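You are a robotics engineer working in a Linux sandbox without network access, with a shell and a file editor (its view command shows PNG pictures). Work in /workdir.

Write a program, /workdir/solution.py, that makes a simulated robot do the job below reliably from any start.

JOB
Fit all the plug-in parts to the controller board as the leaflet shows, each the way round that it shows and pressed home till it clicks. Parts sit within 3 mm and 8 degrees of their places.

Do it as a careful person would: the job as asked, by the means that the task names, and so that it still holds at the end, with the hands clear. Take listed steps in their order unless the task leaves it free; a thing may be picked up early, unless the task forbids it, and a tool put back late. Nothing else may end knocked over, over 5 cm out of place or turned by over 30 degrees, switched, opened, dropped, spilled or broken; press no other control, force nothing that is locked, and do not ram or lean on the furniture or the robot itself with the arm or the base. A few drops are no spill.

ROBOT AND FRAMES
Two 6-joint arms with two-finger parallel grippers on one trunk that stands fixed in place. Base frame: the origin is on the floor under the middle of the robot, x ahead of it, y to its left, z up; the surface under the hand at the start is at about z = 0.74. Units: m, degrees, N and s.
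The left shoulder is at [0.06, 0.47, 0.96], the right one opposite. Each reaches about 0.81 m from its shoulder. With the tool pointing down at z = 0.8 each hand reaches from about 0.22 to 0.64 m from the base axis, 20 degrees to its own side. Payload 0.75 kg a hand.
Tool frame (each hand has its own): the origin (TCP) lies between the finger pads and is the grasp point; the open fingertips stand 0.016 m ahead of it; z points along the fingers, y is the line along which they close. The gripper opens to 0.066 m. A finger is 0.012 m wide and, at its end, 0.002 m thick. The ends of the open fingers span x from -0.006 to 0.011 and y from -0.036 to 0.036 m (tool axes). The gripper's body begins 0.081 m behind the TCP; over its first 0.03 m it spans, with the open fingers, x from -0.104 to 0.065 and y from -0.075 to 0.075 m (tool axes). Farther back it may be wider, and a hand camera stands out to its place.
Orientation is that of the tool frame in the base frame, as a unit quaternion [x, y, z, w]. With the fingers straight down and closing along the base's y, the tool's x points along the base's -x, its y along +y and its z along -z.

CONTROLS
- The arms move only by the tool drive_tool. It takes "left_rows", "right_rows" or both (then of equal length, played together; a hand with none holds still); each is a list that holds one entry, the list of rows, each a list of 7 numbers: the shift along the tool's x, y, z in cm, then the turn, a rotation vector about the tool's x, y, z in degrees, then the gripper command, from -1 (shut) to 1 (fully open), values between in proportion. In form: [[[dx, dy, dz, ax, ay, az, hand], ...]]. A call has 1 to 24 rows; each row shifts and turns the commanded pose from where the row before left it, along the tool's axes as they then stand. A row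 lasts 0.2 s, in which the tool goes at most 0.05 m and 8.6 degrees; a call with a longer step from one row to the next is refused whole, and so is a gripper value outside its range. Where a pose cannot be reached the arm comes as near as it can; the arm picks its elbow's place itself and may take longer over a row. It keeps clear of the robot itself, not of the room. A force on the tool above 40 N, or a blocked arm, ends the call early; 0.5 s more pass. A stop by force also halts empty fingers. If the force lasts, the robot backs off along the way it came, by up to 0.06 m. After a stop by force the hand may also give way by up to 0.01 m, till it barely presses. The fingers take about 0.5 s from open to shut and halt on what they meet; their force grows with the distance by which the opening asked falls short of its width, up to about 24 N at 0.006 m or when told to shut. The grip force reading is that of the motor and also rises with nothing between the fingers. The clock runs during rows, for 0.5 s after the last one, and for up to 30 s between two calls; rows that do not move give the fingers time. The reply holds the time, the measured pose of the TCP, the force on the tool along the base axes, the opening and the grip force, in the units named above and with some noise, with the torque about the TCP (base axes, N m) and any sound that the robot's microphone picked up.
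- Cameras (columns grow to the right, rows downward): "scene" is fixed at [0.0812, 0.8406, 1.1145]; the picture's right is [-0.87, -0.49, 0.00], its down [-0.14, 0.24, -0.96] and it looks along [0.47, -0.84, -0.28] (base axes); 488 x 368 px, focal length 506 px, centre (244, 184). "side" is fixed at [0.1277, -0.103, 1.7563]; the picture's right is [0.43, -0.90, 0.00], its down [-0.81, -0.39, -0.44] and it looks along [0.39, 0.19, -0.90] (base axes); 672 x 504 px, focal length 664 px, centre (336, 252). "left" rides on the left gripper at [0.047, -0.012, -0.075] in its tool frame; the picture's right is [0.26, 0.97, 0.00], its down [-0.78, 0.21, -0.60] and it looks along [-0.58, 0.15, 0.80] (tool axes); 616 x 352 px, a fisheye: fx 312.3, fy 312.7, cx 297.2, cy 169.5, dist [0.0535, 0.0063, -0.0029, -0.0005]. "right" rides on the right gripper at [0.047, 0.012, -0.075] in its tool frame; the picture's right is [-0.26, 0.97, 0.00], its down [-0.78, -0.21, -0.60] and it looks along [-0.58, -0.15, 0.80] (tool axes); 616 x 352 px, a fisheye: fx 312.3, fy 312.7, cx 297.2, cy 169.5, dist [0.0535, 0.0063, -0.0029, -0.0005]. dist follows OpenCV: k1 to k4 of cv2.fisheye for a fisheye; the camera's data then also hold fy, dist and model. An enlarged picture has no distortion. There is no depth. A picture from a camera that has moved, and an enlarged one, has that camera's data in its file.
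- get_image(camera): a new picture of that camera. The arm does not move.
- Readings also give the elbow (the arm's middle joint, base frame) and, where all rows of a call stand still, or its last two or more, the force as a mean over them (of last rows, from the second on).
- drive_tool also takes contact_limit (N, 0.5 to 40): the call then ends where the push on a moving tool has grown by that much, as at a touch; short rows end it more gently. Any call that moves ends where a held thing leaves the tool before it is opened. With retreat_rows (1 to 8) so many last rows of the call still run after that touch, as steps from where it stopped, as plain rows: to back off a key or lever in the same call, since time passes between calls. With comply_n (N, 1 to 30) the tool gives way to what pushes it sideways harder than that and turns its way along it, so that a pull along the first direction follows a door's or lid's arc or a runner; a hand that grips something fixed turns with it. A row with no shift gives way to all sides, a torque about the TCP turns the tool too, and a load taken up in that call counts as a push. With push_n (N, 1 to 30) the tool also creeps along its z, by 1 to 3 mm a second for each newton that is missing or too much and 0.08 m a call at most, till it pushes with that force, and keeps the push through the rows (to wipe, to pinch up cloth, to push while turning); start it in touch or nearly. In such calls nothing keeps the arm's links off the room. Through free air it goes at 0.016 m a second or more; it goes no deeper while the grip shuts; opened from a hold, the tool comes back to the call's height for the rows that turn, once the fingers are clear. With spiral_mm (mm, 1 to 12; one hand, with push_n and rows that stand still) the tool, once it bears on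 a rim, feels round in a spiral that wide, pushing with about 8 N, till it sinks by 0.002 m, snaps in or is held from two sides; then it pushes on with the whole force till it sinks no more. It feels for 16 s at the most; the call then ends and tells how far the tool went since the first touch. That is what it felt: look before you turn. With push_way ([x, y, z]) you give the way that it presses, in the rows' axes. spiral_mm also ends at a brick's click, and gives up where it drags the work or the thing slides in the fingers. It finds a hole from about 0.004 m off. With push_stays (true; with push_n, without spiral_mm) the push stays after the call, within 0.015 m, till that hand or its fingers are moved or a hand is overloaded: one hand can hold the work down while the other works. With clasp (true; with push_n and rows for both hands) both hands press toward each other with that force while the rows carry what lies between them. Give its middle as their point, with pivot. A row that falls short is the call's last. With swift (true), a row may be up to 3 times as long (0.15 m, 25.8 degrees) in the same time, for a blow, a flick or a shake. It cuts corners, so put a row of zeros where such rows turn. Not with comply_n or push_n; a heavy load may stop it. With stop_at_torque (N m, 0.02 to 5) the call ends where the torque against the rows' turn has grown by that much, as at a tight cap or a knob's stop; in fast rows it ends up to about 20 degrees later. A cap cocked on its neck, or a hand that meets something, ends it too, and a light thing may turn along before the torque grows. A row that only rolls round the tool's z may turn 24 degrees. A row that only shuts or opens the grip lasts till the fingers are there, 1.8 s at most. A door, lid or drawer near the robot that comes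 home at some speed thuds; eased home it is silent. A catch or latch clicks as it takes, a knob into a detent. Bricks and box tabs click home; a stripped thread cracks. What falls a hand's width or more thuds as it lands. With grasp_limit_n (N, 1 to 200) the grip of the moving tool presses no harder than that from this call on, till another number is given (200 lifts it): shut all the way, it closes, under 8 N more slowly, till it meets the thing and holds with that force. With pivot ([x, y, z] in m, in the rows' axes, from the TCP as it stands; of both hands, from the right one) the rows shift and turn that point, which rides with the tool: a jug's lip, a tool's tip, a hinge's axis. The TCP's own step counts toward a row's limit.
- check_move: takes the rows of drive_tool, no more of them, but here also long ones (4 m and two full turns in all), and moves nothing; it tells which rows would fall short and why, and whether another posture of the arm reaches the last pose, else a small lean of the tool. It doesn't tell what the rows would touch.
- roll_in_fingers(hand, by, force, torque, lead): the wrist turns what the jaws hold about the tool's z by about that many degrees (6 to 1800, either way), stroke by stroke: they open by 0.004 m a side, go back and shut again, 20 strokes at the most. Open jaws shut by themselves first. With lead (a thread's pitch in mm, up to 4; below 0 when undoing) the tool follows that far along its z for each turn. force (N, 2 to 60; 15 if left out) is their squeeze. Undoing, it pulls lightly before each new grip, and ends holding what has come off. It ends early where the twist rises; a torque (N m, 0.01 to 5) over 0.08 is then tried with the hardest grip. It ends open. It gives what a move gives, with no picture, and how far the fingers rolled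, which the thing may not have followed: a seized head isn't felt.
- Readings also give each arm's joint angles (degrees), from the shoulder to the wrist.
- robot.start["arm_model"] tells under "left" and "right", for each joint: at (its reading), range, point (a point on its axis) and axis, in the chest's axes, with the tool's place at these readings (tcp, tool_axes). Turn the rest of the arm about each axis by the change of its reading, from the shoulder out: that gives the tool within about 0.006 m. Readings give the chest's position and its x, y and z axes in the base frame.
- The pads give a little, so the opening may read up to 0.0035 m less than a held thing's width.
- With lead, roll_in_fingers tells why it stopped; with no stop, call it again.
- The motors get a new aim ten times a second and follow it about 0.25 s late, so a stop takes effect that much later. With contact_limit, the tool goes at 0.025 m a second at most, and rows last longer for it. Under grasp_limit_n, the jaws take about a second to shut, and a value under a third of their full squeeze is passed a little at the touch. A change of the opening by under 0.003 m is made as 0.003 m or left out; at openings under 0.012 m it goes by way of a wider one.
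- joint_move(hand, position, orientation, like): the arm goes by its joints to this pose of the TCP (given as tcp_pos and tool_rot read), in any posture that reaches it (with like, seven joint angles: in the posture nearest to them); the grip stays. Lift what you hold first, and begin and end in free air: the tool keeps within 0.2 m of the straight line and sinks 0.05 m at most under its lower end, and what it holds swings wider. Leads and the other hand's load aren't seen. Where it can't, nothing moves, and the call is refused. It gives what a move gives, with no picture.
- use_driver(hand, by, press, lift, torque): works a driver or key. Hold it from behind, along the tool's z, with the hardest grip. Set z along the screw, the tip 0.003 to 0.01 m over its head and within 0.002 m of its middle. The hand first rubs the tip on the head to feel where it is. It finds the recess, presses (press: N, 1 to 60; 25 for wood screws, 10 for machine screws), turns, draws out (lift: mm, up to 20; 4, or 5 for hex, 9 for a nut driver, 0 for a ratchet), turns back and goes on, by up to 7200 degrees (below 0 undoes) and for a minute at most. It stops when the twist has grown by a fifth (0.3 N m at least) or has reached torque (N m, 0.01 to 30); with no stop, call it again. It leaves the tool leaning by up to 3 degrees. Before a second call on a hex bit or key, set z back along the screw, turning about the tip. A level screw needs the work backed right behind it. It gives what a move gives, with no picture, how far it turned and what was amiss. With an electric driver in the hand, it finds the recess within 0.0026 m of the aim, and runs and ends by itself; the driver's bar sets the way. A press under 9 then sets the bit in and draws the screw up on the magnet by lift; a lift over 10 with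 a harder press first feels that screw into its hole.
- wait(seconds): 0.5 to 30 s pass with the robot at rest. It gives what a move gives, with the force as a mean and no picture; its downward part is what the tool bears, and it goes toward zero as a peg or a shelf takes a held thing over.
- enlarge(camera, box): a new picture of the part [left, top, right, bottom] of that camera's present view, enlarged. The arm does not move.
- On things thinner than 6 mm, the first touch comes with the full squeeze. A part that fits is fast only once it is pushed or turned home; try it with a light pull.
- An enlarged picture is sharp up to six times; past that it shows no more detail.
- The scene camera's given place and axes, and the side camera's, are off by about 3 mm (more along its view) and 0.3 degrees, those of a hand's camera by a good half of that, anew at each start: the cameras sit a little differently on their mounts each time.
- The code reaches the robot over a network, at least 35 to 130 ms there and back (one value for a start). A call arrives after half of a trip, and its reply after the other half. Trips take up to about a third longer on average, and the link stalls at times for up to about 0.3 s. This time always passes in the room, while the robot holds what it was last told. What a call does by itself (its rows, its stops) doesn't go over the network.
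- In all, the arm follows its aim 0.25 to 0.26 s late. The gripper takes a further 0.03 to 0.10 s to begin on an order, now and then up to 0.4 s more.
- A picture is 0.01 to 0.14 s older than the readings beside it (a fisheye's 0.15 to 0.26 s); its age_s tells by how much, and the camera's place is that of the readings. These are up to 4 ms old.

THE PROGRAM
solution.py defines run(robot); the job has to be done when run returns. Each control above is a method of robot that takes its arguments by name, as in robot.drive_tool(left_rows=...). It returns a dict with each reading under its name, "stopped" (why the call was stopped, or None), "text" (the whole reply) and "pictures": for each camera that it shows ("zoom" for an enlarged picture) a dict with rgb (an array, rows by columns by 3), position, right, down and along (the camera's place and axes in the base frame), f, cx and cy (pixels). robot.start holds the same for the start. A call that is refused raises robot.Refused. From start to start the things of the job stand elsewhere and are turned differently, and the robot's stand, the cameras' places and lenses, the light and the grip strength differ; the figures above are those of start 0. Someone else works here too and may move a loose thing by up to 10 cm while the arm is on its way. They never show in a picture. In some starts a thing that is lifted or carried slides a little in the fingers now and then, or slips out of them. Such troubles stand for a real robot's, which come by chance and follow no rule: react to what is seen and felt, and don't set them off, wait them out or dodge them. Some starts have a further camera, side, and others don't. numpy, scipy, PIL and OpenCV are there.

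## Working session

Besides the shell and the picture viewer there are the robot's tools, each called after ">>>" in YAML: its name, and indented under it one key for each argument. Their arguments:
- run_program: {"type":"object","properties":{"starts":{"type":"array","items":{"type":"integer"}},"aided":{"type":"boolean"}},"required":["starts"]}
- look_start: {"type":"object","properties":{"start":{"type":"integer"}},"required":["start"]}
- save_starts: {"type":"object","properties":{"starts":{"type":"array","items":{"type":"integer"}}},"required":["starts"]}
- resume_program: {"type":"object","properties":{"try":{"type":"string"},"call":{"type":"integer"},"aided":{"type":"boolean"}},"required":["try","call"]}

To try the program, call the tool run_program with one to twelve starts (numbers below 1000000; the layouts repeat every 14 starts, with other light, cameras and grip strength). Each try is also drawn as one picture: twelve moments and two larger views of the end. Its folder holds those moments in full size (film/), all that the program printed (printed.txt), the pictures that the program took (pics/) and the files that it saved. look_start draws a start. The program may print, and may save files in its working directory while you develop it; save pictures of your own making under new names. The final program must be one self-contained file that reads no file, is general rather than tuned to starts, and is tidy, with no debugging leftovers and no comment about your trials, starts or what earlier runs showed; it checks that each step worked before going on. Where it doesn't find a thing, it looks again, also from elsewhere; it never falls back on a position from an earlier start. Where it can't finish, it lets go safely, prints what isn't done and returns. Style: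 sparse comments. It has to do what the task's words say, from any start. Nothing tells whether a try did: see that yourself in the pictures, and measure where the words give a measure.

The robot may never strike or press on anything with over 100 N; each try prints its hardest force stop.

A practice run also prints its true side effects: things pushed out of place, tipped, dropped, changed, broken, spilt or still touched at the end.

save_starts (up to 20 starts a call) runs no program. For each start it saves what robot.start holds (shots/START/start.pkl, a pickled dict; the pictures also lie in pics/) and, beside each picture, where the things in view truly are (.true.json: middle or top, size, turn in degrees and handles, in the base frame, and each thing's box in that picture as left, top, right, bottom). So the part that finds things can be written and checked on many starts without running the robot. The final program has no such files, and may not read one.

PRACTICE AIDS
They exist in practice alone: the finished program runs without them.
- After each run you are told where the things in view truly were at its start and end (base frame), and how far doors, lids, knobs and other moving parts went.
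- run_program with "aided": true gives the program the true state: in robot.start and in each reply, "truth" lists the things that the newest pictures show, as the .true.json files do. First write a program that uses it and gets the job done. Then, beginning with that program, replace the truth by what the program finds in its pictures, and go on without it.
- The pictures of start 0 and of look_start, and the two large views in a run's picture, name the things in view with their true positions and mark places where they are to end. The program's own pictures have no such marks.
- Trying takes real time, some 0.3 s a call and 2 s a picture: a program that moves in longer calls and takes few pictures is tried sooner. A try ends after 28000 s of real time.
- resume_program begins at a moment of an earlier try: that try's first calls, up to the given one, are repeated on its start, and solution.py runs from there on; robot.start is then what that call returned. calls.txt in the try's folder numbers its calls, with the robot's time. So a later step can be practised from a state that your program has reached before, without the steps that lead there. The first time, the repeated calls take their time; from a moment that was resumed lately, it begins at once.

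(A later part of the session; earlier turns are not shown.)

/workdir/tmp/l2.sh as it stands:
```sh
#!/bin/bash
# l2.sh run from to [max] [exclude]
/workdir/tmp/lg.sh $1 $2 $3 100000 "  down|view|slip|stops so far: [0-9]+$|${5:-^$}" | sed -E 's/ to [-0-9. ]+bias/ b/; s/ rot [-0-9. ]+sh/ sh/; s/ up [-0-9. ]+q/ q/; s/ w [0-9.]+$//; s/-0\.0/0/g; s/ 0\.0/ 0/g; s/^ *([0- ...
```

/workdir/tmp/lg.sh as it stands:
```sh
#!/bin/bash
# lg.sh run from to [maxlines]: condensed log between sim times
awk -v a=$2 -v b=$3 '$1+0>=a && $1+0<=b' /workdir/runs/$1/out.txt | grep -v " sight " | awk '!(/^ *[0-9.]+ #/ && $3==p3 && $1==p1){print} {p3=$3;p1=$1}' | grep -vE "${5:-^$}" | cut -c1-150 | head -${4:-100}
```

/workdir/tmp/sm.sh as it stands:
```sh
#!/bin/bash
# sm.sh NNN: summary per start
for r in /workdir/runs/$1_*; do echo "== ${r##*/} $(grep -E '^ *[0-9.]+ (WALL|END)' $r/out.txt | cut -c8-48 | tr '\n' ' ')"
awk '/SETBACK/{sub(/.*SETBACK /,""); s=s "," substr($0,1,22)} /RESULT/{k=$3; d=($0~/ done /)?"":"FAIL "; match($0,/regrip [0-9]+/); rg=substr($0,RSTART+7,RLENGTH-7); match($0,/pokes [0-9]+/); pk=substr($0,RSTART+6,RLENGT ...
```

```bash
cd /workdir && tmp/sm.sh 033 200; cat src/vision.py | head -300
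```

```text
== 033_start308 END cpu 265.97 MB 300 WALL 4789 {'joint_move': (3, 3), 'drive_t 
0:159p1 1:78 
  2@887 186s r0 p1,the fingers did not ge
3:229r1p1 4:72 5:80 6:83 7:236 8:145r1 9:74 10:210r1p1 11:179p1 
  12@2372 172s r0 p0,the other hand did not
13:92 14:80 15:71 16:126p1 17:74 
== 033_start310 END cpu 237.00 MB 287 WALL 4551 {'joint_move': (2, 3), 'drive_t 
0:70 1:82 2:73 3:83 4:84 
  5@780 168s r0 p0,the fingers did not ge
6:76 7:240 8:158r1 9:87 10:204r1p1 11:95 12:137 13:78 14:75 15:237p1 16:211r1p1 17:84 
== 033_start311 END cpu 280.97 MB 296 WALL 5824 {'joint_move': (4, 5), 'drive_t 
0:77 
  1@971 FAIL nc 446s r0 p0,the right arm was stop,FELL331.4-2.2,dev: not found
2:147p1 3:93 4:117 6:86 7:78 8:217r1p1 9:84 10:115p1 11:216r1p1 12:183r1 13:85 14:77 15:83 16:294r2p1 17:73 
== 033_start313 END cpu 236.26 MB 296 WALL 4610 {'joint_move': (5, 4), 'drive_t 
0:80 1:70 2:85 3:68 4:101 5:81 6:183r1 7:108 8:82 9:71 
  10@1289 152s r0 p0,the other hand did not
11:205p1 
  12@1680 186s r0 p0,the right arm was stop,FELL359.1-102.4
13:117p1 14:110p1 15:118p1 
  16@2315 FAIL nc 287s r0 p0,the fingers did not ge,the fingers did not ge,the fingers did not ge,the fingers did not ge,the fingers did not ge,the fingers did not ge
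17:85 
== 033_start316 END cpu 228.74 MB 288 WALL 3530 {'joint_move': (4, 4), 'drive_t 
0:155p1 1:127 2:76 
  3@766 200s r0 p0,the right arm was stop
4:102 
  5@986 117s r0 p0,the fingers did not ge
6:69 7:74 8:185r1p1 9:76 10:106 
  11@1652 154s r0 p0,the other hand did not
12:75 13:139r1 14:134r1 15:113 16:71 17:124 
== 033_start318 END cpu 287.59 MB 296 WALL 4492 {'joint_move': (5, 5), 'drive_t 
0:176r1p1 1:154r1 2:114p1 
  3@1213 340s r0 p0,the left arm was stopp,the other hand did not,the other hand did not
4:75 5:108 6:110p1 7:84 8:143r1 9:158r1 10:107 11:135p1 12:128 13:86 14:71 
  15@2621 199s r1 p0,the fingers did not ge
16:149p1 17:114p1 
== 033_start320 END cpu 371.82 MB 296 WALL 4849 {'joint_move': (4, 4), 'drive_t 
0:154 1:469r1 2:141r1 3:86 4:142p1 5:118p1 6:79 7:96 
  8@2124 FAIL nc 543s r2 p0,the fingers did not ge,!!leftthud,the left arm was stopp,FELL373.1-29.2,the fingers did not ge
9:145 10:148 11:127 
  12@2738 192s r0 p0,the fingers did not ge
13:142r1 14:114 15:135r1 16:106 17:77 
== 033_start321 END cpu 307.99 MB 299 WALL 3085 {'joint_move': (2, 3), 'drive_t 
  0@561 FAIL nc 332s r0 p0,something lies in the ,something lies in the ,dev: not found
  1@760 FAIL nc 198s r0 p0,dev: not found
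  2@1014 FAIL nc 254s r0 p0,dev: not found
  3@1344 FAIL nc 329s r0 p0,no way to take it,dev: not found
8:139r1 9:116 10:117p1 11:153p1 12:90 13:118 
  14@2262 FAIL nc 183s r0 p0,dev: not found
  15@2497 FAIL nc 234s r0 p0,dev: not found
  16@2633 FAIL nc 136s r0 p0,dev: not found
17:64 
== 033_start326 END cpu 361.70 MB 291 WALL 5006 {'joint_move': (7, 6), 'drive_t 
  0@610 FAIL nc 409s r1 p0,the left arm was stopp,the left arm was stopp,no way to take it
  1@960 349s r1 p0,the fingers did not cl,the left arm was stopp,the left arm was stopp,FELL350.6-3.0
  2@1154 193s r1 p0,the fingers did not ge
3:136r1 5:113 6:88 7:72 8:242r1 9:170r1 10:153 11:125 
  12@2473 218s r0 p0,the fingers did not ge,the other hand did not
13:103 14:116 15:80 16:70 17:62 
== 033_start333 END cpu 433.84 MB 303 WALL 5688 {'joint_move': (5, 5), 'drive_t 
  0@926 FAIL nc 466s r0 p0,the right arm was stop,the right arm was stop,dev: not found
1:87 2:109p1 3:190r1p1 5:135 6:80 
  7@1965 435s r2 p1,no straight way for th
8:90 9:87 10:153p1 
  11@3142 FAIL nc 846s r5 p0,the other hand did not
12:170r1 13:134 14:74 15:176r1 16:70 17:82 


# ---------------------------------------------------------------- solids and pictures

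# colour, how far the hue may stray, how far the brightness may stray
PAINTS = {
    'black': ((46, 47, 48), 0.14, 0.45), 'white': ((195, 196, 192), 0.10, 0.45), 'grey': ((120, 120, 125), 0.12, 0.5),
    'metal': ((150, 153, 156), 0.17, 1.0), 'gold': ((115, 97, 48), 0.33, 0.8), 'red': ((165, 48, 45), 0.28, 0.55),
    'purple': ((97, 61, 139), 0.19, 0.6), 'blue': ((49, 94, 180), 0.2, 0.6), 'yellow': ((197, 168, 49), 0.2, 0.6),
    'teal': ((46, 124, 127), 0.17, 0.55), 'orange': ((200, 114, 49), 0.22, 0.55), 'green': ((63, 142, 85), 0.17, 0.55),
    'pcb': ((48, 90, 60), 0.20, 0.5), 'pink': ((172, 142, 152), 0.10, 0.5), 'slate': ((62, 62, 66), 0.14, 0.5),
    'hole': ((14, 14, 15), 0.2, 0.4), 'mat': ((85, 111, 127), 0.07, 0.42), 'table': ((180, 181, 180), 0.06, 0.38),
    'wood': ((165, 135, 92), 0.10, 0.45),
}
PAINT_NAMES = list(PAINTS)
METAL = PAINT_NAMES.index('metal')


def tint(rgb):
    """Two hue values and a log brightness for each colour."""
    rgb = np.asarray(rgb, np.float32)
    r, g, b = rgb[..., 0], rgb[..., 1], rgb[..., 2]
    m = (r + g + b) / 3 + 22
    return np.stack([(r - g) * 0.707 / m, (r + g - 2 * b) * 0.408 / m, np.log(m)], -1)


PAINT_TINT = tint([p[0] for p in PAINTS.values()])
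PAINT_SPREAD = np.array([(p[1], p[1], p[2]) for p in PAINTS.values()], np.float32)


def likeness(tints, paint):
    d = (tints - PAINT_TINT[paint]) / PAINT_SPREAD[paint]
    return np.exp(-0.5 * (d[..., 0] ** 2 + d[..., 1] ** 2 + d[..., 2] ** 2))


def exposure(rgb):
    """Gains that bring the mat, or else the board or the table, to its known colour."""
    some = rgb[::6, ::6].reshape(-1, 3)
    tints = tint(some)
    for name, share, darkest in (('mat', 0.05, 60), ('pcb', 0.08, 45), ('table', 0.15, 120)):
        like = (np.linalg.norm(tints[:, :2] - PAINT_TINT[PAINT_NAMES.index(name), :2], axis=1) < 0.08) & (some[:, 1] > darkest)
        if like.mean() > share:
            return np.float32(PAINTS[name][0] / np.median(some[like], 0))
    return np.ones(3, np.float32)


def box(x, y, z0, sx, sy, z1, paint, bevel=0.0, weight=1.0):
    return (x - sx / 2, y - sy / 2, z0), (x + sx / 2, y + sy / 2, z1), paint, False, bevel, weight


def disc(x, y, z0, size, z1, paint, bevel=0.0, weight=1.0):
    return (x - size / 2, y - size / 2, z0), (x + size / 2, y + size / 2, z1), paint, True, bevel, weight


class Solid:
    """A rigid thing of upright boxes and cylinders, given in mm."""

    def __init__(self, solids):
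        self.lo = np.array([s[0] for s in solids]) / 1000
        self.hi = np.array([s[1] for s in solids]) / 1000
        self.round = np.array([s[3] for s in solids])
        self.middle = (self.lo.min(0) + self.hi.max(0)) / 2
        self.size = self.hi.max(0) - self.lo.min(0)

    def corners(self, i):
        lo, hi = self.lo[i], self.hi[i]
        if not self.round[i]:
            return np.stack(combinations(*zip(lo, hi)), 1)
        a, z = combinations(np.arange(12) * 30 * RAD, (lo[2], hi[2]))
        return np.stack([np.cos(a), np.sin(a), 0 * a], 1) * (hi - lo) / 2 + (hi + lo) / 2 * (X + Y) + np.outer(z, Z)

    def hits(self, eye, rays):
        """For each ray and solid, where the ray enters (in ray lengths); inf for a miss."""
        rays = np.where(np.abs(rays) < 1e-9, 1e-9, rays).astype(np.float32)
        near, far = [], []
        for k in range(3):
            a = np.outer(1 / rays[:, k], (self.lo[:, k] - eye[k]).astype(np.float32))
            b = np.outer(1 / rays[:, k], (self.hi[:, k] - eye[k]).astype(np.float32))
            near.append(np.minimum(a, b))
            far.append(np.maximum(a, b))
        if self.round.any():
            c = ((self.lo + self.hi) / 2 - eye)[self.round, :2]
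            radius = (self.hi - self.lo)[self.round, 0] / 2
            aa = dot(rays[:, :2], rays[:, :2])[:, None]
            t = rays[:, :2] @ c.T / aa
            left = t * t - (dot(c, c) - radius ** 2) / aa
            near[0][:, self.round] = np.where(left > 0, t - np.sqrt(np.abs(left)), np.inf)
            far[0][:, self.round] = t + np.sqrt(np.abs(left))
        enter = np.maximum(np.maximum(near[0], near[1]), near[2])
        return np.where((enter <= np.minimum(np.minimum(far[0], far[1]), far[2])) & (enter > 0), enter, np.inf)

    def hides(self, eye, pts):
        return self.hits(eye, pts - eye).min(1) < 1


class Shape(Solid):
    """A solid with its paints and edges."""

    def __init__(self, solids):
        super().__init__(solids)
        self.paint = np.array([PAINT_NAMES.index(s[2]) for s in solids])
        self.trust = np.array([s[5] for s in solids])
        edges = [e + (i,) for i, s in enumerate(solids) for e in self.edges_of(i, s[4] / 1000)]
        self.e0, self.e1, self.na, self.nb, self.bevel, self.kind, self.solid = map(np.array, zip(*edges))
        self.length = np.linalg.norm(self.e1 - self.e0, axis=1)
        self.hull = np.concatenate([self.corners(i) for i in range(len(solids))])
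        self.centre = np.average((self.lo + self.hi) / 2, 0, np.prod(self.hi - self.lo, 1))
        self.bulk = self.hi[0] - self.lo[0] if np.ptp(self.hi[0] - self.lo[0]) < 0.015 and self.hi[0, 2] - self.lo[0, 2] > 0.01 else self.size

    def edges_of(self, i, r):
        """Ends, the normals of both faces, the rounding and the kind (0 corner, 1 print, 2 flank of a cylinder)."""
        lo, hi = self.lo[i], self.hi[i]
        mid, half = (lo + hi) / 2, (hi - lo) / 2 - r
        flat = (hi - lo) < 1e-4
        kind = int(flat.any())
        if self.round[i]:
            ring = [np.array([np.cos(a), np.sin(a), 0]) for a in np.linspace(0, 2 * np.pi, 21)]
            for s in (np.sign(mid[2]),) if kind else (1, -1):
                c = mid + s * half[2] * Z
                for a, b in zip(ring, ring[1:]):
                    yield c + a * half[0] * 1.008, c + b * half[0] * 1.008, s * Z, unit(a + b), r, kind
                if not kind:
                    yield c, 2 * mid - c, X, -X, half[0] + r, 2
            return
        for k in np.flatnonzero(~flat):
            a, b = sorted(np.delete(np.arange(3), k), key=lambda j: not flat[j])
            for sa in (np.sign(mid[a]) or 1,) if kind else (1, -1):
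                for sb in (1, -1):
                    na, nb, run = sa * np.eye(3)[a], sb * np.eye(3)[b], half * np.eye(3)[k]
                    c = mid + half * (na + nb)
                    yield c - run, c + run, na, nb, r, kind

    def edge_points(self, eye, e, t):
        """The seen point at the fraction t of each edge e, the way out of the solid there, and the faces on both sides."""
        run = self.e1[e] - self.e0[e]
        core = self.e0[e] + t[:, None] * run
        fa, fb = dot(self.na[e], eye - core), dot(self.nb[e], eye - core)
        kind = self.kind[e]
        crease = (fa > 0) & (fb > 0) & (kind == 0)
        out = units(cross(run, core - eye))
        hint = np.where((kind == 1)[:, None], self.nb[e], self.na[e] + self.nb[e])
        out *= np.where(dot(out, hint) < 0, -1, 1)[:, None]
        pts = core + self.bevel[e][:, None] * np.where(crease[:, None], units(hint), out)
        faces = np.stack([self.na[e], self.nb[e]], 1) * np.stack([fa > 0, fb > 0], 1)[..., None] * (kind == 0)[:, None, None]
        swap = np.where(crease, dot(self.nb[e], out) < dot(self.na[e], out), fb > 0)
        faces[swap] = faces[swap, ::-1]
        return pts, out, crease, faces, np.where(kind == 1, fa > 0, (fa > 0) | (fb > 0) | (kind == 2))

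    def outline(self, eye, spacing, up=0 * Z, keep=None):
        """Points on the edges seen from eye, with the paints inside and outside (-1: unknown). Metal gleams where it faces up."""
        n = np.maximum(self.length / spacing, 0)
        count = np.floor(np.cumsum(n) + 0.5).astype(int)
        count = np.diff(count, prepend=0)
        e = np.repeat(np.arange(len(n)), count)
        t = (np.arange(len(e)) - np.repeat(np.cumsum(count) - count, count) + 0.5) / count[e]
        pts, out, crease, faces, ok = self.edge_points(eye, e, t)
        if keep is not None:
            ok &= keep(pts)
        e, pts, out, crease, faces = e[ok], pts[ok], out[ok], crease[ok], faces[ok]
        depth = self.hits(eye, pts + 6e-5 * out - eye)
        depth[np.arange(len(e)), self.solid[e]] = np.inf
        first = depth.argmin(1)
        reach = depth[np.arange(len(e)), first]
        ok = reach > 1 - 3e-4 / np.linalg.norm(pts - eye, axis=1)
        inner = self.paint[self.solid[e]]
        outer = np.where(crease, inner, np.where(np.isfinite(reach), self.paint[first], -1))
        lit = faces @ up > 0.6
        gleam = (inner == METAL) * (1 * lit[:, 0] - lit[:, 1])
        weight = self.trust[self.solid[e]] * np.where(gleam, 1.0, np.where((inner == outer) | (inner == METAL) & up.any(), 0.35, 1.0))
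        found = dict(e=e, pts=pts, out=out, inner=inner, outer=outer, weight=weight, gleam=gleam)
        return {k: v[ok] for k, v in found.items()}


class View:
    """A pinhole picture with its camera's pose."""

    def __init__(self, rgb, f, cx, cy, pose):
        gains = exposure(rgb)
        self.rgb, self.cast = rgb * gains[1], gains / gains[1]
        self.f, self.centre, self.pose = f, np.array([cx, cy]), pose
        self.levels = [self.rgb]
        self.seen, self.sky = None, 0

    @property
    def eye(self):
        return self.pose[:3, 3]

    def level(self, k):
        while len(self.levels) <= k:
            self.levels.append(cv2.pyrDown(self.levels[-1]))
        return self.levels[k]

    def pixels(self, cam_pts):
        return self.centre + self.f * cam_pts[..., :2] / np.maximum(cam_pts[..., 2:], 1e-3)

    def project(self, pts):
        return self.pixels(apply(inv(self.pose), pts))

    def rays(self, uv):
        d = (np.asarray(uv, float) - self.centre) / self.f
        return np.concatenate([d, np.ones(d.shape[:-1] + (1,))], -1) @ self.pose[:3, :3].T

    def ground(self, uv, z):
        d = self.rays(uv)
        return self.eye + d * ((z - self.eye[2]) / d[..., 2])[..., None]

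    def inside(self, uv, border=4):
        h, w = self.rgb.shape[:2]
        ok = (uv[..., 0] > border) & (uv[..., 1] > border) & (uv[..., 0] < w - border) & (uv[..., 1] < h - border)
        if self.seen is not None:
            ok &= self.seen[np.clip(uv[..., 1], 0, h - 1).astype(int), np.clip(uv[..., 0], 0, w - 1).astype(int)] > 0
        return ok

    def sample(self, uv, level=0):
        uv = (uv / 2 ** level).astype(np.float32)
        return cv2.remap(self.level(level), uv[..., 0], uv[..., 1], cv2.INTER_LINEAR, borderMode=cv2.BORDER_REPLICATE)


REACH = 9


def in_sight(eye, pts, others):
    ok = np.ones(len(pts), bool)
    for other, U in others:
        ok &= ~other.hides(apply(inv(U), eye), apply(inv(U), pts))
    return ok


def edge_evidence(view, shape, T, level, others, count):
    """How well the picture shows each edge point of the shape, at each offset (pixels) across the edge."""
    C = inv(view.pose) @ T
    eye = inv(C)[:3, 3]
    span = np.linalg.norm(eye - shape.middle)
    spacing = max(np.sum(np.sort(shape.size)[1:]) * 5 / count, 3 * span / view.f) if shape.size.max() < 0.1 else \
        max(5e-4, span * 3200 / view.f / count)
    o = shape.outline(eye, spacing, view.sky * T[2, :3], lambda p: view.inside(view.pixels(apply(C, p))))
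    ok = in_sight(view.eye, apply(T, o['pts'] + 4e-4 * o['out']), others)
    if ok.sum() < 12:
        return None
    o = {k: v[ok] for k, v in o.items()}
    cam = apply(C, o['pts'])
    uv = view.pixels(cam)
    run = view.pixels(cam + 1e-4 * units(shape.e1 - shape.e0)[o['e']] @ C[:3, :3].T) - uv
    weight = o['weight'] * np.clip(np.linalg.norm(run, axis=1) * cam[:, 2] / view.f / 1e-4 * 1.2, 0, 1)
    run = units(run)
    normal = np.stack([run[:, 1], -run[:, 0]], 1)
    normal *= np.sign(dot(normal, view.pixels(cam + 1e-4 * o['out'] @ C[:3, :3].T) - uv))[:, None]
    step = 2 ** level
    line = uv[:, None] + normal[:, None] * (step * np.arange(-REACH - 2, REACH + 3))[None, :, None]
    along = max(step, 2) * run[:, None]
    rgb = (view.sample(line, level) + view.sample(line + along, level) + view.sample(line - along, level)) / 3
    jump = np.linalg.norm(rgb[:, 3:-1] - rgb[:, 1:-3], axis=2) / (rgb[:, 2:-2].mean(2) + 50)
    tints = tint(rgb)
    inner, outer = o['inner'][:, None], o['outer'][:, None]
    fits = 0.08 + likeness(tints[:, :-4], inner)
    beyond = np.where(outer < 0, 1.15 - likeness(tints[:, 4:], inner) * (inner != METAL) * 0.8, 0.15 + likeness(tints[:, 4:], np.maximum(outer, 0)))
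    a, b, c = jump[:, :-2], jump[:, 1:-1], jump[:, 2:]
    peak = (b >= a) & (b > c)
    offset = step * (np.arange(-REACH + 1, REACH) + np.where(peak, 0.5 * (a - c) / np.minimum(a - 2 * b + c, -1e-6), 0))
    contrary = o['gleam'][:, None] * (tints[:, 4:-2, 2] - tints[:, 2:-4, 2]) > 0
    strength = peak * b * b / (b * b + 0.12 ** 2) * np.sqrt(fits * beyond)[:, 1:-1] * np.where(contrary, 0.3, 1)
    grad = (np.concatenate([normal, -dot(normal, cam[:, :2] / cam[:, 2:])[:, None]], 1) * view.f / cam[:, 2:]) @ view.pose[:3, :3].T
    J = np.concatenate([grad, cross(apply(T, o['pts']) - apply(T, shape.middle), grad)], 1)
    return J, offset, strength, weight, weight * spacing * 1000


def fit_pose(views, shape, T, spread, levels, others=(), count=260):
    """Refine the pose T, whose likely error (shift, turn; base axes) the columns of spread span.

    Gives the pose, how well its edges show, their length in the pictures (mm) and the covariance."""
    prior, stiff = T, np.linalg.inv(spread @ spread.T)
    for level in levels:
        found = [e for view in views if (e := edge_evidence(view, shape, T, level, others, count))]
        if not found:
            return T, 0.0, 0.0, spread @ spread.T
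        J, offset, strength, weight, length = map(np.concatenate, zip(*found))
        step, pivot = 2 ** level, apply(T, shape.middle)
        off = np.concatenate([pivot - apply(prior, shape.middle), rotvec(T[:3, :3] @ prior[:3, :3].T)])
        d = np.zeros(6)
        for width in (4.0, 3.0, 2.0, 1.4, 1.0, 0.8) if level else (3.0, 2.0, 1.3, 0.9, 0.7, 0.7):
            vote = strength ** 2 * np.exp(-0.5 * ((offset - (J @ d)[:, None]) / (width * step)) ** 2)
            total = vote.sum(1)
            w = weight * total / (total + 0.08) / (2.0 * step * max(width, 1)) ** 2
            H = (J.T * w) @ J + stiff
            d = np.linalg.solve(H, (J.T * w) @ ((vote * offset).sum(1) / (total + 1e-9)) - stiff @ off)
        T = twist(d, pivot) @ T
    shown = (strength * np.exp(-0.5 * ((offset - (J @ d)[:, None]) / (1.1 * max(step, 1.5))) ** 2)).max(1)
    return T, np.average(shown, weights=length), length.sum(), np.linalg.inv(H)


def loose(shift, turn):
    return np.diag(np.concatenate([np.ones(3) * shift, np.ones(3) * turn * RAD]))
```

```bash
cd /workdir && grep '!!' runs/033*/out.txt | grep -v 'snap $' | grep -v "snap *$" | cut -c6-200; echo; grep -E " (shift|pull|  pulled) |check" runs/033*/out.txt | sed 's/runs.033_start//; s/.out.txt//' | cut -c1-130 | head -90
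```

```text
033_start311/out.txt: 591.9 !! right None stopped in row 1 (left hand): the held thing left the tool; the commanded pose is now the measured one
033_start313/out.txt:1547.3 !! right None stopped in row 13 (right hand): the held thing left the tool; the commanded pose is now the measured one
033_start316/out.txt: 682.5 !! right None stopped in row 5 (right hand): the held thing left the tool; the commanded pose is now the measured one
033_start318/out.txt: 936.3 !! left None stopped in row 3 (left hand): the held thing left the tool; the commanded pose is now the measured one
033_start320/out.txt:1950.2 !! left thud stopped in row 8 (left hand): the held thing left the tool; the commanded pose is now the measured one
033_start326/out.txt: 315.4 !! left None stopped in row 7 (left hand): the held thing left the tool; the commanded pose is now the measured one
033_start326/out.txt: 490.6 !! left None stopped in row 7 (left hand): the held thing left the tool; the commanded pose is now the measured one
033_start326/out.txt: 779.0 !! left None stopped in row 7 (left hand): the force on the tool passed its limit at 40 N (the readings are from after the stop); the commanded pose is now the mea
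033_start326/out.txt: 845.9 !! left None stopped in row 5 (left hand): the held thing left the tool; the commanded pose is now the measured one
033_start333/out.txt: 315.9 !! right None stopped in row 10 (right hand): the held thing left the tool; the commanded pose is now the measured one
033_start333/out.txt: 403.4 !! right None stopped in row 9 (right hand): the held thing left the tool; the commanded pose is now the measured one

308: 166.7 shift -36.0 -12.0 0.0 701.65 free -12.0 -15.0 0.0 716.29 now 728.91
308: 221.9 shift -36.0 -12.0 0.0 701.65 free -12.0 -15.0 0.0 716.29 now 728.91
308: 276.8 shift -36.0 -12.0 0.0 701.65 free -12.0 -15.0 0.0 716.29 now 728.91
308: 333.2 shift -36.0 -12.0 0.0 701.65 free -36.0 -12.0 0.0 701.65 now 728.91
308: 333.2 pull left -4.26 -36.0 -12.0 0.0 w 24.40 tilt 28.00 at 8.2 -43.0 25.7
308: 349.9   pulled 24.60 left -26.5 -18.4 -0.0 F 21.2 -11.4 -9.5
308: 354.7   pulled 24.60 left -22.0 -20.3 -0.0 F 23.7 -7.4 -8.5
308: 360.1   pulled 24.60 left -21.9 -20.2 -0.0 F 7.7 9.8 2.9
308: 365.7   pulled 24.60 left -21.8 -20.1 -0.0 F 9.0 8.9 2.6
308: 371.1   pulled 24.60 left -21.7 -20.1 -0.0 F 6.1 10.1 1.7
308: 380.1 #40 check left 0.68 -5.0 -13.0 0.3 0.0 -0.1 -3.1
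308: 380.1 shift -22.6 -16.2 0.0 698.30 free -22.6 -16.2 0.0 698.30 now 717.73
308: 380.1 pull left -2.94 -22.6 -16.2 0.0 w 24.40 tilt 24.00 at 8.1 -43.0 25.7
308: 394.6   pulled 24.60 left -22.7 -16.5 -0.0 F 18.1 -8.9 1.0
308: 398.8   pulled 24.60 left -21.9 -16.9 -0.0 F 22.2 -8.9 -3.7
308: 403.8   pulled 24.60 left -20.1 -17.4 -0.0 F 5.5 10.3 1.8
308: 408.9   pulled 24.60 left -19.6 -17.7 -0.0 F 7.6 9.8 3.4
308: 414.1   pulled 24.60 left -19.5 -17.8 -0.0 F 5.0 11.2 3.1
308: 423.2 #41 check left 0.68 -0.8 -3.0 0.4 0.1 -0.1 -0.4
308: 423.2 shift -19.6 -17.0 0.0 697.81 free -19.6 -17.0 0.0 697.81 now 715.01
308: 423.2 pull left -2.43 -19.6 -17.0 0.0 w 29.50 tilt 36.00 at -8.6 6.0 25.8
308: 435.4   pulled 29.70 left -20.3 -17.3 -0.0 F 19.0 -7.2 -5.7
308: 439.4   pulled 29.70 left -18.4 -18.7 -0.0 F 22.9 -6.1 -6.4
308: 444.4   pulled 29.70 left -17.3 -18.5 -0.0 F 15.2 0.0 -8.4
308: 449.4   pulled 29.70 left -17.3 -18.3 -0.0 F 9.6 4.8 0.9
308: 454.3   pulled 29.70 left -17.3 -18.2 -0.0 F 6.8 8.9 2.6
308: 463.1 #42 check left 0.69 -1.0 -3.4 0.3 0.0 -0.1 1.0
310: 174.2 shift -36.0 12.0 0.0 699.58 free -30.0 0.0 0.0 708.69 now 726.91
310: 174.2 pull left -4.17 -30.0 0.0 0.0 w 24.40 tilt 24.00 at -10.9 -43.0 25.7
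310: 193.5   pulled 24.60 left -18.9 -8.5 -0.0 F 20.7 -13.6 -2.2
310: 196.9   pulled 24.60 left -14.5 -10.5 -0.0 F 23.1 -10.7 -3.0
310: 201.0   pulled 24.60 left -12.2 -11.1 -0.0 F 22.2 -8.4 -2.7
310: 205.2   pulled 24.60 left -12.1 -11.1 -0.0 F 2.6 11.4 3.6
310: 209.7   pulled 24.60 left -12.2 -10.9 -0.0 F 5.1 10.4 3.9
310: 219.1 #19 check left 0.71 -10.1 -17.7 0.2 0.1 -0.1 -0.6
310: 219.1 shift -17.9 2.5 0.0 696.43 free -2.9 2.5 0.0 705.66 now 708.28
311: 174.4 shift -36.0 -12.0 0.0 699.84 free -33.0 -15.0 0.0 701.28 now 726.46
311: 174.4 pull left -3.46 -33.0 -15.0 0.0 w 24.40 tilt 28.00 at 8.2 -43.0 25.7
311: 196.7   pulled 24.70 left -29.8 -16.8 -0.0 F 23.1 -13.3 -7.2
311: 201.7   pulled 24.70 left -24.3 -19.8 -0.0 F 25.1 -9.2 -8.0
311: 207.2   pulled 24.70 left -24.4 -19.6 -0.0 F 2.2 14.7 3.2
311: 212.7   pulled 24.70 left -24.6 -19.4 -0.0 F 6.1 12.9 7.2
311: 218.2   pulled 24.70 left -24.4 -19.2 -0.0 F 2.9 15.3 4.7
311: 227.5 #19 check left 0.69 -2.4 -7.4 -0.1 0.1 -0.1 -1.3
311: 227.5 shift -28.6 -14.3 0.0 698.25 free -25.6 -17.3 0.0 699.99 now 720.78
311: 227.5 pull left -2.82 -25.6 -17.3 0.0 w 24.40 tilt 28.00 at 8.2 -43.0 25.7
311: 239.5   pulled 24.70 left -24.3 -16.8 0.0 F 15.9 -6.9 -6.6
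311: 243.9   pulled 24.70 left -24.1 -16.9 -0.0 F 21.7 -7.8 -7.9
311: 249.4   pulled 24.70 left -24.3 -16.7 -0.0 F 8.5 8.6 2.5
311: 254.8   pulled 24.70 left -24.1 -16.7 -0.0 F 6.6 11.2 0.9
311: 260.3   pulled 24.70 left -24.0 -16.7 -0.0 F 8.0 8.2 1.0
311: 269.4 #20 check left 0.69 -0.0 -0.8 0.1 0.2 -0.1 -0.1
311: 269.4 shift -28.6 -14.3 0.0 698.25 free -25.6 -17.3 0.0 699.99 now 720.78
311: 269.4 pull left -2.82 -25.6 -17.3 0.0 w 24.40 tilt 28.00 at 8.2 -43.0 25.7
311: 281.4   pulled 24.70 left -24.8 -18.2 0.0 F 16.3 -6.3 -5.4
311: 286.0   pulled 24.70 left -24.7 -18.5 -0.0 F 16.3 -2.4 -8.9
311: 291.5   pulled 24.70 left -24.9 -18.2 -0.0 F 4.1 14.3 1.2
311: 297.0   pulled 24.70 left -24.9 -18.3 -0.0 F 5.1 12.4 -0.3
311: 302.4   pulled 24.70 left -24.8 -18.2 -0.0 F 6.2 10.7 -0.1
311: 311.6 #21 check left 0.69 -0.2 -1.0 -0.0 0.2 -0.1 -0.1
311: 311.6 shift -27.5 -14.5 0.0 698.08 free -24.5 -17.5 0.0 699.85 now 719.99
311: 311.6 pull left -2.68 -24.5 -17.5 0.0 w 24.40 tilt 28.00 at 8.2 -43.0 25.7
311: 326.0   pulled 24.70 left -24.3 -17.2 0.0 F 17.0 -7.3 -6.6
311: 330.4   pulled 24.70 left -24.3 -17.2 -0.0 F 21.4 -7.4 -7.3
311: 336.0   pulled 24.70 left -24.4 -17.0 -0.0 F 3.8 12.0 -1.0
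311: 341.5   pulled 24.70 left -24.1 -16.9 -0.0 F 5.9 9.7 0.5
311: 346.9   pulled 24.70 left -23.8 -17.1 -0.0 F 5.0 12.2 0.4
311: 356.4 #22 check left 0.70 -0.1 -0.5 -0.1 0.2 -0.0 -0.1
311: 356.4 shift -27.5 -14.5 0.0 698.08 free -24.5 -17.5 0.0 699.85 now 719.99
311: 356.4 pull left -2.68 -24.5 -17.5 0.0 w 24.40 tilt 28.00 at 8.2 -43.0 25.7
311: 371.6   pulled 24.70 left -23.3 -17.3 0.0 F 13.2 -4.5 -2.4
311: 376.1   pulled 24.70 left -23.3 -17.1 0.0 F 23.1 -6.8 -5.1
311: 381.6   pulled 24.70 left -23.4 -17.0 0.0 F 5.5 10.7 1.8
311: 387.0   pulled 24.70 left -23.3 -16.9 0.0 F 7.0 9.8 -0.1
311: 392.3   pulled 24.70 left -23.3 -16.8 0.0 F 2.8 13.9 1.1
311: 401.5 #23 check left 0.69 0.2 -1.0 0.0 0.2 -0.1 -0.1
311: 401.5 shift -26.4 -14.3 0.0 697.89 free -23.4 -17.3 0.0 699.67 now 718.98
311: 401.5 pull left -2.59 -23.4 -17.3 0.0 w 24.40 tilt 28.00 at 8.2 -43.0 25.7
311: 417.7   pulled 24.70 left -21.7 -17.1 -0.0 F 12.6 -5.6 -2.6
311: 422.0   pulled 24.70 left -21.7 -16.7 -0.0 F 19.7 -4.9 -3.1
311: 427.1   pulled 24.70 left -21.9 -16.3 -0.0 F 5.5 10.6 1.7
311: 432.3   pulled 24.70 left -21.7 -16.4 -0.0 F 4.9 11.5 1.1
311: 437.6   pulled 24.70 left -21.7 -16.4 -0.0 F 8.5 10.0 1.7
311: 447.0 #24 check left 0.69 0.1 0.1 -0.0 0.2 -0.1 0.0
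313: 160.0 shift -33.0 18.0 0.0 693.73 free -33.0 18.0 0.0 693.73 now 724.21
313: 160.0 pull left -3.16 -33.0 18.0 0.0 w 23.20 tilt 8.00 at -40.0 52.6 25.5
313: 180.4   pulled 23.00 left -16.4 1.3 -0.0 F 18.1 -14.5 -8.5
313: 183.2   pulled 23.00 left -8.8 -4.0 -0.0 F 14.9 -11.0 -10.8
313: 186.0   pulled 23.00 left -6.3 -5.3 -0.0 F 20.8 -12.0 -9.0
313: 189.0   pulled 23.00 left -5.9 -5.4 -0.0 F 17.6 -8.5 -8.6
```

```bash
cd /workdir && awk '$1>=174 && $1<=232' runs/033_start311/out.txt | cut -c1-300; ls runs/033_start311; grep -n -A3 -B3 "19[0-9]\.[0-9]\|20[0-9]\.[0-9]" runs/033_start311/calls.txt | head -50 | cut -c1-200
```

```text
 174.4 #18 survey right
 174.4 shift -36.0 -12.0 0.0 699.84 free -33.0 -15.0 0.0 701.28 now 726.46
 174.4 pull left -3.46 -33.0 -15.0 0.0 w 24.40 tilt 28.00 at 8.2 -43.0 25.7
 196.7   pulled 24.70 left -29.8 -16.8 -0.0 F 23.1 -13.3 -7.2
 201.7   pulled 24.70 left -24.3 -19.8 -0.0 F 25.1 -9.2 -8.0
 207.2   pulled 24.70 left -24.4 -19.6 -0.0 F 2.2 14.7 3.2
 212.7   pulled 24.70 left -24.6 -19.4 -0.0 F 6.1 12.9 7.2
 218.2   pulled 24.70 left -24.4 -19.2 -0.0 F 2.9 15.3 4.7
 227.5 #19 check left 0.69 -2.4 -7.4 -0.1 0.1 -0.1 -1.3
 227.5 shift -28.6 -14.3 0.0 698.25 free -25.6 -17.3 0.0 699.99 now 720.78
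 227.5 pull left -2.82 -25.6 -17.3 0.0 w 24.40 tilt 28.00 at 8.2 -43.0 25.7
calls.txt
film
film.png
log.pk
out.txt
pics
printed.txt
solution.py
113-113 187.7 s drive_tool
114-114 188.8 s drive_tool
115-115 189.8 s drive_tool
116:116 190.9 s drive_tool
117:117 191.9 s drive_tool
118:118 193.4 s drive_tool
119:119 196.7 s drive_tool
120:120 201.7 s drive_tool
121:121 207.2 s drive_tool
122-122 212.7 s drive_tool
123-123 218.2 s drive_tool
124-124 219.6 s drive_tool
--
612-612 1185.8 s drive_tool
613-613 1187.3 s drive_tool
614-614 1189.3 s drive_tool
615:615 1191.4 s drive_tool
616:616 1192.6 s drive_tool
617:617 1194.0 s drive_tool
618:618 1195.2 s drive_tool
619:619 1196.4 s drive_tool
620:620 1197.7 s drive_tool
621:621 1199.0 s drive_tool
622:622 1200.2 s drive_tool
623:623 1201.5 s drive_tool
624:624 1202.7 s drive_tool
625:625 1204.2 s drive_tool
626:626 1205.5 s drive_tool
627:627 1207.6 s drive_tool
628-628 1211.8 s drive_tool
629-629 1215.8 s drive_tool
630-630 1219.3 s drive_tool
--
1141-1141 2186.6 s wait
1142-1142 2186.8 s enlarge
1143-1143 2188.5 s drive_tool
1144:1144 2190.1 s drive_tool
1145:1145 2191.2 s drive_tool
1146:1146 2192.2 s drive_tool
1147:1147 2193.3 s drive_tool
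1148:1148 2194.3 s drive_tool
1149:1149 2195.8 s drive_tool
1150:1150 2196.6 s drive_tool
1151:1151 2197.9 s drive_tool
1152:1152 2200.4 s drive_tool
1153:1153 2204.7 s drive_tool
1154:1154 2205.6 s drive_tool
1155:1155 2206.7 s wait
1156:1156 2206.9 s enlarge
1157-1157 2210.0 s drive_tool
```

```bash
cd /workdir && tmp/l2.sh 033_start311 525 720 50; echo; tmp/l2.sh 033_start313 1490 1560 30; echo;  tmp/l2.sh 033_start316 600 700 30; echo; tmp/l2.sh 033_start318 870 1130 70
```

```text
542 #32 part left purple driver 0.44 0.78 299 86
542 pick left inf right inf
542 pick left inf right inf
542 pick left 6.8 right inf
542 pick left 8.3 right inf
542 grasp left 23.00 tilt 5.69 in part 172.00 q 4.0 57.8 54.1 -2.5 62.7 -155.3
567 #35 hover left 0.57 0.98 -0.1 -0.2 -0.1 0.1 0.1 0
575 settled 1.05 0.2 0.9 -0.3 -0.2 0.1 0
578 grip 23.00 22.40
581 #36 held left 0.53 0.94 112 -0.3 0 -0.2 -0.4 1.5 -0.2
581 direct left inf
581 stop inf across 6.64
591 !! right None stopped in row 1 (left hand): the held thing left the tool; the commanded pose is now the measured one
591 SETBACK the right arm was stopped
598 FELL 331.4 -2.2 752.0
611 #37 survey right
611 spot purple driver 661.0 251.0 759.0 False 07 06 05 04
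632 #38 part left purple driver 0.31 0.48 81 488
646 #41 survey left
646 spot purple driver 643.0 -136.0 759.0 False 06 04 04
657 #42 gone right purple driver
660 #43 survey right
660 spot purple driver 578.0 -137.0 759.0 False 06 04 04 04
677 #44 part right purple driver 0.15 0.22 -88 0
684 #47 survey right
684 spot purple driver 569.0 -325.0 759.0 False 04 04
700 #48 part right purple driver 08 0.26 -52 0
706 #51 survey right
706 spot purple driver 516.0 -155.0 759.0 False 07 05 04
710 #52 gone right purple driver
713 #53 survey right
713 spot purple driver 520.0 -228.0 759.0 False 05 04

1490 step 19 b -3.1 -0.9 miss 1.1 -0.5 2.9 F 0 -0.2 16.6 sh 52.6
1491 !! left snap
1491 step 23 b -3.3 -0.6 miss -1.0 -1.4 -0.1 F 3.2 -0.2 17.5 sh 52.7
1494 RESULT 11 blue fuse done clicked True fail 0 regrip 0 pokes 1 sim 205 wall 302
1494 ===== relay cpu 141.51 MB 283
1494 spot relay 556.0 -167.0 759.0 False 0.73 0.12
1514 #136 part right relay 0.62 1.02 328 0
1514 pick left inf right inf
1514 pick left inf right inf
1514 pick left inf right 5.4
1514 pick left inf right 6.9
1514 grasp right 22.00 tilt 30.73 in part 120.00 q 37.0 42.6 86.8 -37.5 30.0 64.4
1534 #139 hover right 0.57 0.96 0 0.1 0.1 0 0 0.1
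1538 settled 0.80 -0.1 0 -0.8 0 0.3 -0.4
1540 grip 22.00 20.90
1543 #140 held right 0.62 0.95 73 -0.1 -0.1 0.8 0.9 -0.1 0.7
1543 direct right inf
1543 stop inf across 4.49
1547 !! right None stopped in row 13 (right hand): the held thing left the tool; the commanded pose is now the measured one
1547 SETBACK the right arm was stopped
1556 FELL 359.1 -102.4 752.0
1560 #141 survey right

603 settled 0.73 -0.6 -0.3 0.1 0.1 -0.2 0
605 grip 30.00 28.80
608 #56 held left 0.61 0.96 127 0 0.2 -0.7 0.5 0.2 0
608 direct left inf
608 stop inf across 4.06
632 #57 held left 0.48 0.83 179 0.1 -0.3 0.1 0.3 -0.1 180.0
634 direct left inf
634 stop inf across 4.08
657 #59 held left 0.62 1.02 256 -0.2 0 -0.2 -0.2 0.1 0.3
657 offer 1.07 0 0.1 0.1 -0.1 0 0
661 settled 0.70 -0.4 -0.3 -0.5 0.2 0 0.2
663 grip 23.00 22.30
674 #61 held right 0.44 0.75 65 0 0.3 -0.8 -0.3 -0.4 -0.1
674 direct right 0.54
681 insert right tilt 35.78 q 54.3 55.5 58.9 -11.3 31.0 -162.0
682 !! right None stopped in row 5 (right hand): the held thing left the tool; the commanded pose is now the measured one
682 SETBACK the right arm was stopped

872 RESULT 2 blue driver done clicked True fail 0 regrip 0 pokes 1 sim 114 wall 197
872 ===== yellow driver cpu 67.24 MB 290
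872 spot yellow driver 672.0 181.0 759.0 False 0.55 0.22 0.11 09 04
885 #76 part left yellow driver 0.68 1.09 510 0
885 pick left 3.4 right inf
885 pick left 4.9 right inf
885 grasp left 36.84 tilt 36.28 in part 36.00 q 32.1 60.6 54.1 -35.9 42.7 -115.3
899 #79 hover left 0.67 1.09 0.3 -0.1 0.2 0 -0.1 0
906 settled 0.34 0.2 0.3 0 0 -0.3 0.3
908 grip 36.84 36.10
911 #80 held left 0.66 1.06 132 1.4 0.5 1.3 -0.2 -1.3 -0.1
911 direct left 2.72
922 insert left tilt 34.24 q 40.1 56.2 57.4 23.0 36.6 139.4
929 #81 held left 0.54 0.92 221 -0.2 -0.2 0 0.1 2.0 0.1
936 !! left None stopped in row 3 (left hand): the held thing left the tool; the commanded pose is now the measured one
936 SETBACK the left arm was stopped
953 #83 check left 0.68 0.2 0.2 0 0 0 0
968 #84 examine right 0.21 0.42 0.2 -0.3 -7.8 15.5 -21.6 -4.9
968 #87 part right yellow driver 0.22 0.48 58 0
982 #90 strays left yellow driver 0.93 53.5 33.8 29.0
992 #91 strays right yellow driver 0.93 53.5 33.8 29.0 0.93 57.6 34.1 29.0
992 spot yellow driver 568.9 -23.7 782.0 True 0.22 0.11 09 04
1003 #92 part right yellow driver 0.55 0.93 410 0
1003 pick left inf right inf
1003 pick left inf right inf
1003 pick left inf right 7.7
1003 pick left inf right 9.2
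1003 grasp right 30.00 tilt 39.78 in part 140.00 q 50.9 64.0 44.7 -39.6 51.1 -104.4
1017 #95 hover right 0.52 0.90 -0.4 0.1 0 0 -0.1 0
1020 settled 0.95 0.6 -0.1 -0.8 -0.2 0 0.1
1023 grip 30.00 29.00
1026 #96 held right 0.48 0.85 94 0.4 0 -1.4 -0.5 -0.7 -0.3
1026 direct right inf
1026 stop inf across 4.69
1040 RESYNC left 12.44 2.26 41.7 18.9 125.2 105.5 40.1 135.7
1045 #97 held right 0.48 0.78 133 0 -0.2 0.3 -2.6 0.9 -179.9
1048 direct right inf
1048 stop inf across 4.52
1065 RESYNC left 9.99 1.76 40.8 18.1 115.0 74.8 37.8 23.3
1070 #99 held right 0.46 0.82 144 -0.2 -0.1 0.3 0 -0.1 -0.4
1070 offer 1.12 -0.1 -0.1 0 0 0.1 0
1078 settled 7.44 -5.8 3.9 -1.2 -0.2 -1.7 -1.4
1078 SETBACK the other hand did not get to it
1088 direct right inf
1088 stop inf across 4.77
1107 #101 held right 0.43 0.77 159 0.2 -0.2 1.5 -0.7 0.5 0.6
1107 offer 0.83 0.1 0 0.1 0 -0.1 0
1115 settled 5.14 4.7 0.1 -0.7 -0.9 1.4 -1.5
1115 SETBACK the other hand did not get to it
```

```bash
cd /workdir; tmp/l2.sh 033_start326 200 860 90 "survey|spot|gone|pick "; echo; tmp/l2.sh 033_start333 230 480 40 "survey|spot|gone|pick "
```

```text
201 #19 check left 0.68 24.2 -24.7 0.1 0 0 1.7
201 shift -7.8 -5.7 0 728.66 free -7.8 -5.7 0 728.66 now 732.68
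201 ===== red driver cpu 9.16 MB 205
216 #20 part left red driver 0.64 1.05 472 0
216 grasp left 36.84 tilt 44.51 in part 44.00 q -4.9 54.6 69.4 54.8 55.2 -106.1
232 #23 hover left 0.61 1.01 0.1 0 -0.1 0 0.1 0
240 settled 1.69 -1.1 1.3 0.3 0 0 0.1
242 grip 36.84 36.00
245 #24 held left 0.51 0.85 100 0.9 -0.7 0.5 -0.4 -0.8 0.2
245 direct left 4.12
245 stop 6.92 across 16.96
249 insert left tilt 44.47 q 36.5 62.5 47.9 7.2 25.0 -10.3
261 #25 held left 0.46 0.80 149 0 0 0.1 0.3 0.3 -0.2
272 step 7 b -2.4 0 miss -0.6 0.7 5.8 F 1.4 -0.3 7.8 sh 61.8
281 step 7 b -1.9 0 miss -0.2 0.4 5.0 F -8.3 -0.1 9.3 sh 62.2
282 step 11 b -1.8 -0.2 miss 0.5 0.6 4.7 F -8.8 1.2 15.7 sh 62.8
283 step 15 b -2.0 -0.4 miss 0.4 0.5 4.7 F -6.4 1.1 15.6 sh 63.1
286 #27 held left 0.45 0.77 137 0.2 0 0.2 -0.2 -0.6 2.7
286 after False 0 -0.1 5.5 -0.4 -0.1 2.4
292 #29 held left 0.43 0.75 135 -0.4 0 0 2.3 2.2 0.6
300 step 7 b -1.0 0 miss 0.6 -0.2 6.1 F -5.2 0.3 7.8 sh 63.9
301 step 11 b -1.1 0 miss 1.1 0 4.9 F -1.9 -0.2 12.8 sh 64.5
302 step 15 b -1.6 0 miss 1.1 0 4.8 F -0.4 0 13.8 sh 64.3
306 #31 held left 0.44 0.76 141 0.2 0.5 0.5 -0.1 -2.5 3.2
306 after False -0.1 1.3 5.9 0.4 -1.7 2.7
311 #33 held left 0.42 0.74 132 0.2 -0.3 0.2 0.1 -0.2 0.8
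315 !! left None stopped in row 7 (left hand): the held thing left the tool; the commanded pose is now the measured one
315 SETBACK the left arm was stopped
335 #35 check left 0.66 -0.5 0.6 0.3 -0.1 0.1 0.1
347 #36 examine left 0.14 0.25 -2.9 -1.2 7.7 -0.3 13.9 0
347 #39 part left red driver 0.33 0.48 25 18
364 #42 strays left red driver 0.73 -51.7 3.7 29.0
367 #43 strays left red driver 0.73 -51.7 3.7 29.0
378 #44 part left red driver 0.54 0.90 343 0
378 grasp left 23.00 tilt 34.65 in part 24.00 q 39.0 59.5 49.4 -4.8 36.4 -123.1
392 #47 hover left 0.59 0.97 -0.2 0.2 0.1 0 0 0
399 settled 0.73 -0.5 -0.5 -0.1 0.2 -0.1 -0.1
401 grip 23.00 22.20
404 #48 held left 0.54 0.88 81 0.6 -0.8 0.7 -0.6 -2.5 -0.3
404 direct left inf
404 stop 6.30 across 15.54
414 #49 held left 0.56 0.93 90 -0.4 -0.1 -0.3 -0.7 1.5 0.1
418 down -0.6 2.1 0.5 0.1 0.1 -0.1
439 #50 part right red driver 0.54 0.91 377 0
439 grasp left 37.30 tilt 43.95 in part 44.00 q 46.5 44.9 92.8 73.5 33.8 -111.6
451 #53 hover left 0.61 1.01 0.4 -0.2 -0.3 0.1 0.5 -0.1
456 settled 0.92 0.2 0.6 -0.6 -0.2 0 -0.1
458 grip 37.30 36.50
461 #54 held left 0.59 0.96 121 0.4 -0.1 0.7 -0.1 -0.1 -0.2
461 direct left 1.93
465 insert left tilt 44.68 q 38.9 61.5 49.1 -12.1 25.7 16.0
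479 #55 held left 0.46 0.79 142 0.3 -0.2 0 0 -0.4 -0.5
490 !! left None stopped in row 7 (left hand): the held thing left the tool; the commanded pose is now the measured one
490 SETBACK the left arm was stopped
511 #57 check left 0.69 -0.2 0.2 0.2 0 0 0
527 #58 examine left 0.23 0.44 -0.4 -1.4 -6.5 3.8 22.8 1.2
527 #61 part left red driver 0.29 0.52 78 27
543 #64 strays left red driver 0.82 -123.0 66.3 29.0
546 #65 strays left red driver 0.82 -123.0 66.3 29.0
565 #66 part right red driver 05 0.19 -93 0
583 #70 part right red driver 0.44 0.82 319 92
583 SETBACK no way to take it
610 RESULT 0 red driver FAILED no way to take it clicked False fail 5 regrip 1 pokes 0 sim 409 wall 1203
610 ===== purple driver cpu 90.37 MB 291
622 #73 part left purple driver 0.63 1.02 466 0
622 grasp left 37.30 tilt 36.44 in part 36.00 q 28.8 34.1 107.6 -63.2 35.5 112.1
630 #76 hover left 0.60 0.97 -0.1 -0.5 -0.3 0 0.1 0.1
635 settled 0.28 0.1 -0.3 -0.1 -0.1 0 -0.2
638 grip 37.30 00
639 SETBACK the fingers did not close on it
660 #77 part left purple driver 0.21 0.31 -15 0
677 #81 part left purple driver 0.60 0.99 441 0
677 grasp left 37.30 tilt 40.35 in part 40.00 q 5.3 32.0 117.0 106.2 19.5 49.2
689 #84 hover left 0.70 1.09 0 -0.2 0.1 -0.1 0.1 0
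694 settled 0.48 -0.3 -0.2 0.3 0.1 0.3 -0.2
696 grip 37.30 36.50
699 #85 held left 0.65 1.05 132 0.3 -0.6 0.8 -2.4 0.2 0.3
699 direct left 2.96
712 insert left tilt 41.37 q 41.2 54.9 62.5 -13.1 21.5 -159.6
721 #86 held left 0.55 0.88 158 0 0.9 -1.1 2.4 -0.5 -0.5
730 step 7 b -1.9 0 miss -0.3 0.4 4.9 F 5.6 0.5 7.7 sh 54.6
739 step 7 b -2.0 0 miss -1.6 4.5 1.7 F 4.0 0.2 4.2 sh 54.5
740 step 11 b -1.3 -1.9 miss -2.0 5.6 0 F -8.7 1.8 11.9 sh 55.8
741 step 15 b -0.4 -4.1 miss -1.9 5.8 -0.1 F -7.2 2.2 16.4 sh 56.3
742 step 19 b -0.3 -4.2 miss -2.0 5.7 -0.2 F -7.4 3.6 18.8 sh 57.2
744 step 23 b -0.3 -4.2 miss -2.1 5.7 -0.3 F -1.6 2.0 20.6 sh 57.9
745 step 27 b -0.3 -4.2 miss -1.9 5.8 -0.5 F -6.3 1.5 27.8 sh 58.7
746 step 30 b -0.3 -4.2 miss -2.0 5.8 -0.6 F -8.2 1.9 29.5 sh 59.3
750 #88 held left 0.59 0.97 194 -1.1 0.3 0.8 0.7 3.3 -1.2
750 after False -3.6 -4.0 1.7 0.8 3.4 -0.3

238 shift -36.0 -12.0 0 732.99 free -3.0 -9.0 0 755.62 now 760.08
259 #26 part left plug 0.79 1.21 444 0
259 grasp right 22.00 tilt 37.67 in part 52.00 q 40.7 52.5 71.2 47.6 46.2 -91.3
271 #29 hover right 0.51 0.89 0.3 -0.3 -0.2 -0.1 0 0
276 settled 0.31 -0.2 -0.2 0.2 0 -0.1 0
278 grip 22.00 20.80
281 #30 held right 0.48 0.84 62 -0.1 -0.3 0.5 -0.1 0.1 0
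287 #31 held right 0.67 1.08 95 0.1 0.1 -0.3 0.1 -0.2 0
291 down 0.1 -2.2 -0.4 0 -0.2 0
299 shift -36.0 -12.0 0 732.99 free -36.0 -12.0 0 732.99 now 760.08
299 pull right -3.60 -36.0 -12.0 0 w 49.85 tilt 28.00 at -66.0 -32.8 25.7
315 !! right None stopped in row 10 (right hand): the held thing left the tool; the commanded pose is now the measured one
318 SETBACK the right arm was stopped
333 #33 check left 0.72 -5.7 -4.5 0 0 -0.2 -0.6
333 shift -30.6 -7.1 0 731.69 free -30.6 -7.1 0 731.69 now 753.06
333 pull left -3.59 -30.6 -7.1 0 w 4.16 tilt 32.00 at -49.5 5.2 25.8
355 pulled 4.50 left -23.2 -12.4 0 F 22.3 -14.1 -1.7
359 pulled 4.60 left -18.0 -15.0 0 F 22.5 -8.5 -2.9
364 pulled 4.80 left -18.0 -15.1 0 F 7.6 9.4 1.7
369 pulled 4.80 left -18.0 -15.1 0 F 6.8 10.8 4.5
374 pulled 4.80 left -17.9 -15.0 0 F 3.0 13.6 2.0
381 #34 check left 0.75 -12.4 8.0 -0.1 -0.2 0 0.6
381 shift -17.7 -14.4 0 730.71 free -17.7 -14.4 0 730.71 now 746.75
381 pull right -3.83 -17.7 -14.4 0 w 49.85 tilt 20.00 at -66.0 -52.0 25.6
403 !! right None stopped in row 9 (right hand): the held thing left the tool; the commanded pose is now the measured one
406 SETBACK the right arm was stopped
421 #35 check left 0.72 -3.5 -3.8 -0.2 0 -0.2 -0.5
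421 shift -14.4 -10.4 0 729.71 free -14.4 -10.4 0 729.71 now 741.69
421 pull right -3.82 -14.4 -10.4 0 w 49.85 tilt 24.00 at -66.0 -32.9 25.7
437 pulled 49.90 left -8.4 -3.6 0 F 18.7 16.1 -9.7
439 pulled 49.90 left -3.0 2.6 0 F 15.6 13.2 -4.3
441 pulled 49.90 left -2.9 2.9 0 F 13.6 11.0 -3.3
443 pulled 49.90 left -2.8 3.0 0 F 15.5 12.6 -5.0
445 pulled 49.90 left -2.7 3.0 0 F 12.4 8.0 0.2
459 #36 check left 0.71 -11.5 -10.6 -0.1 0 -0.2 0
459 ===== red driver cpu 31.71 MB 293
```

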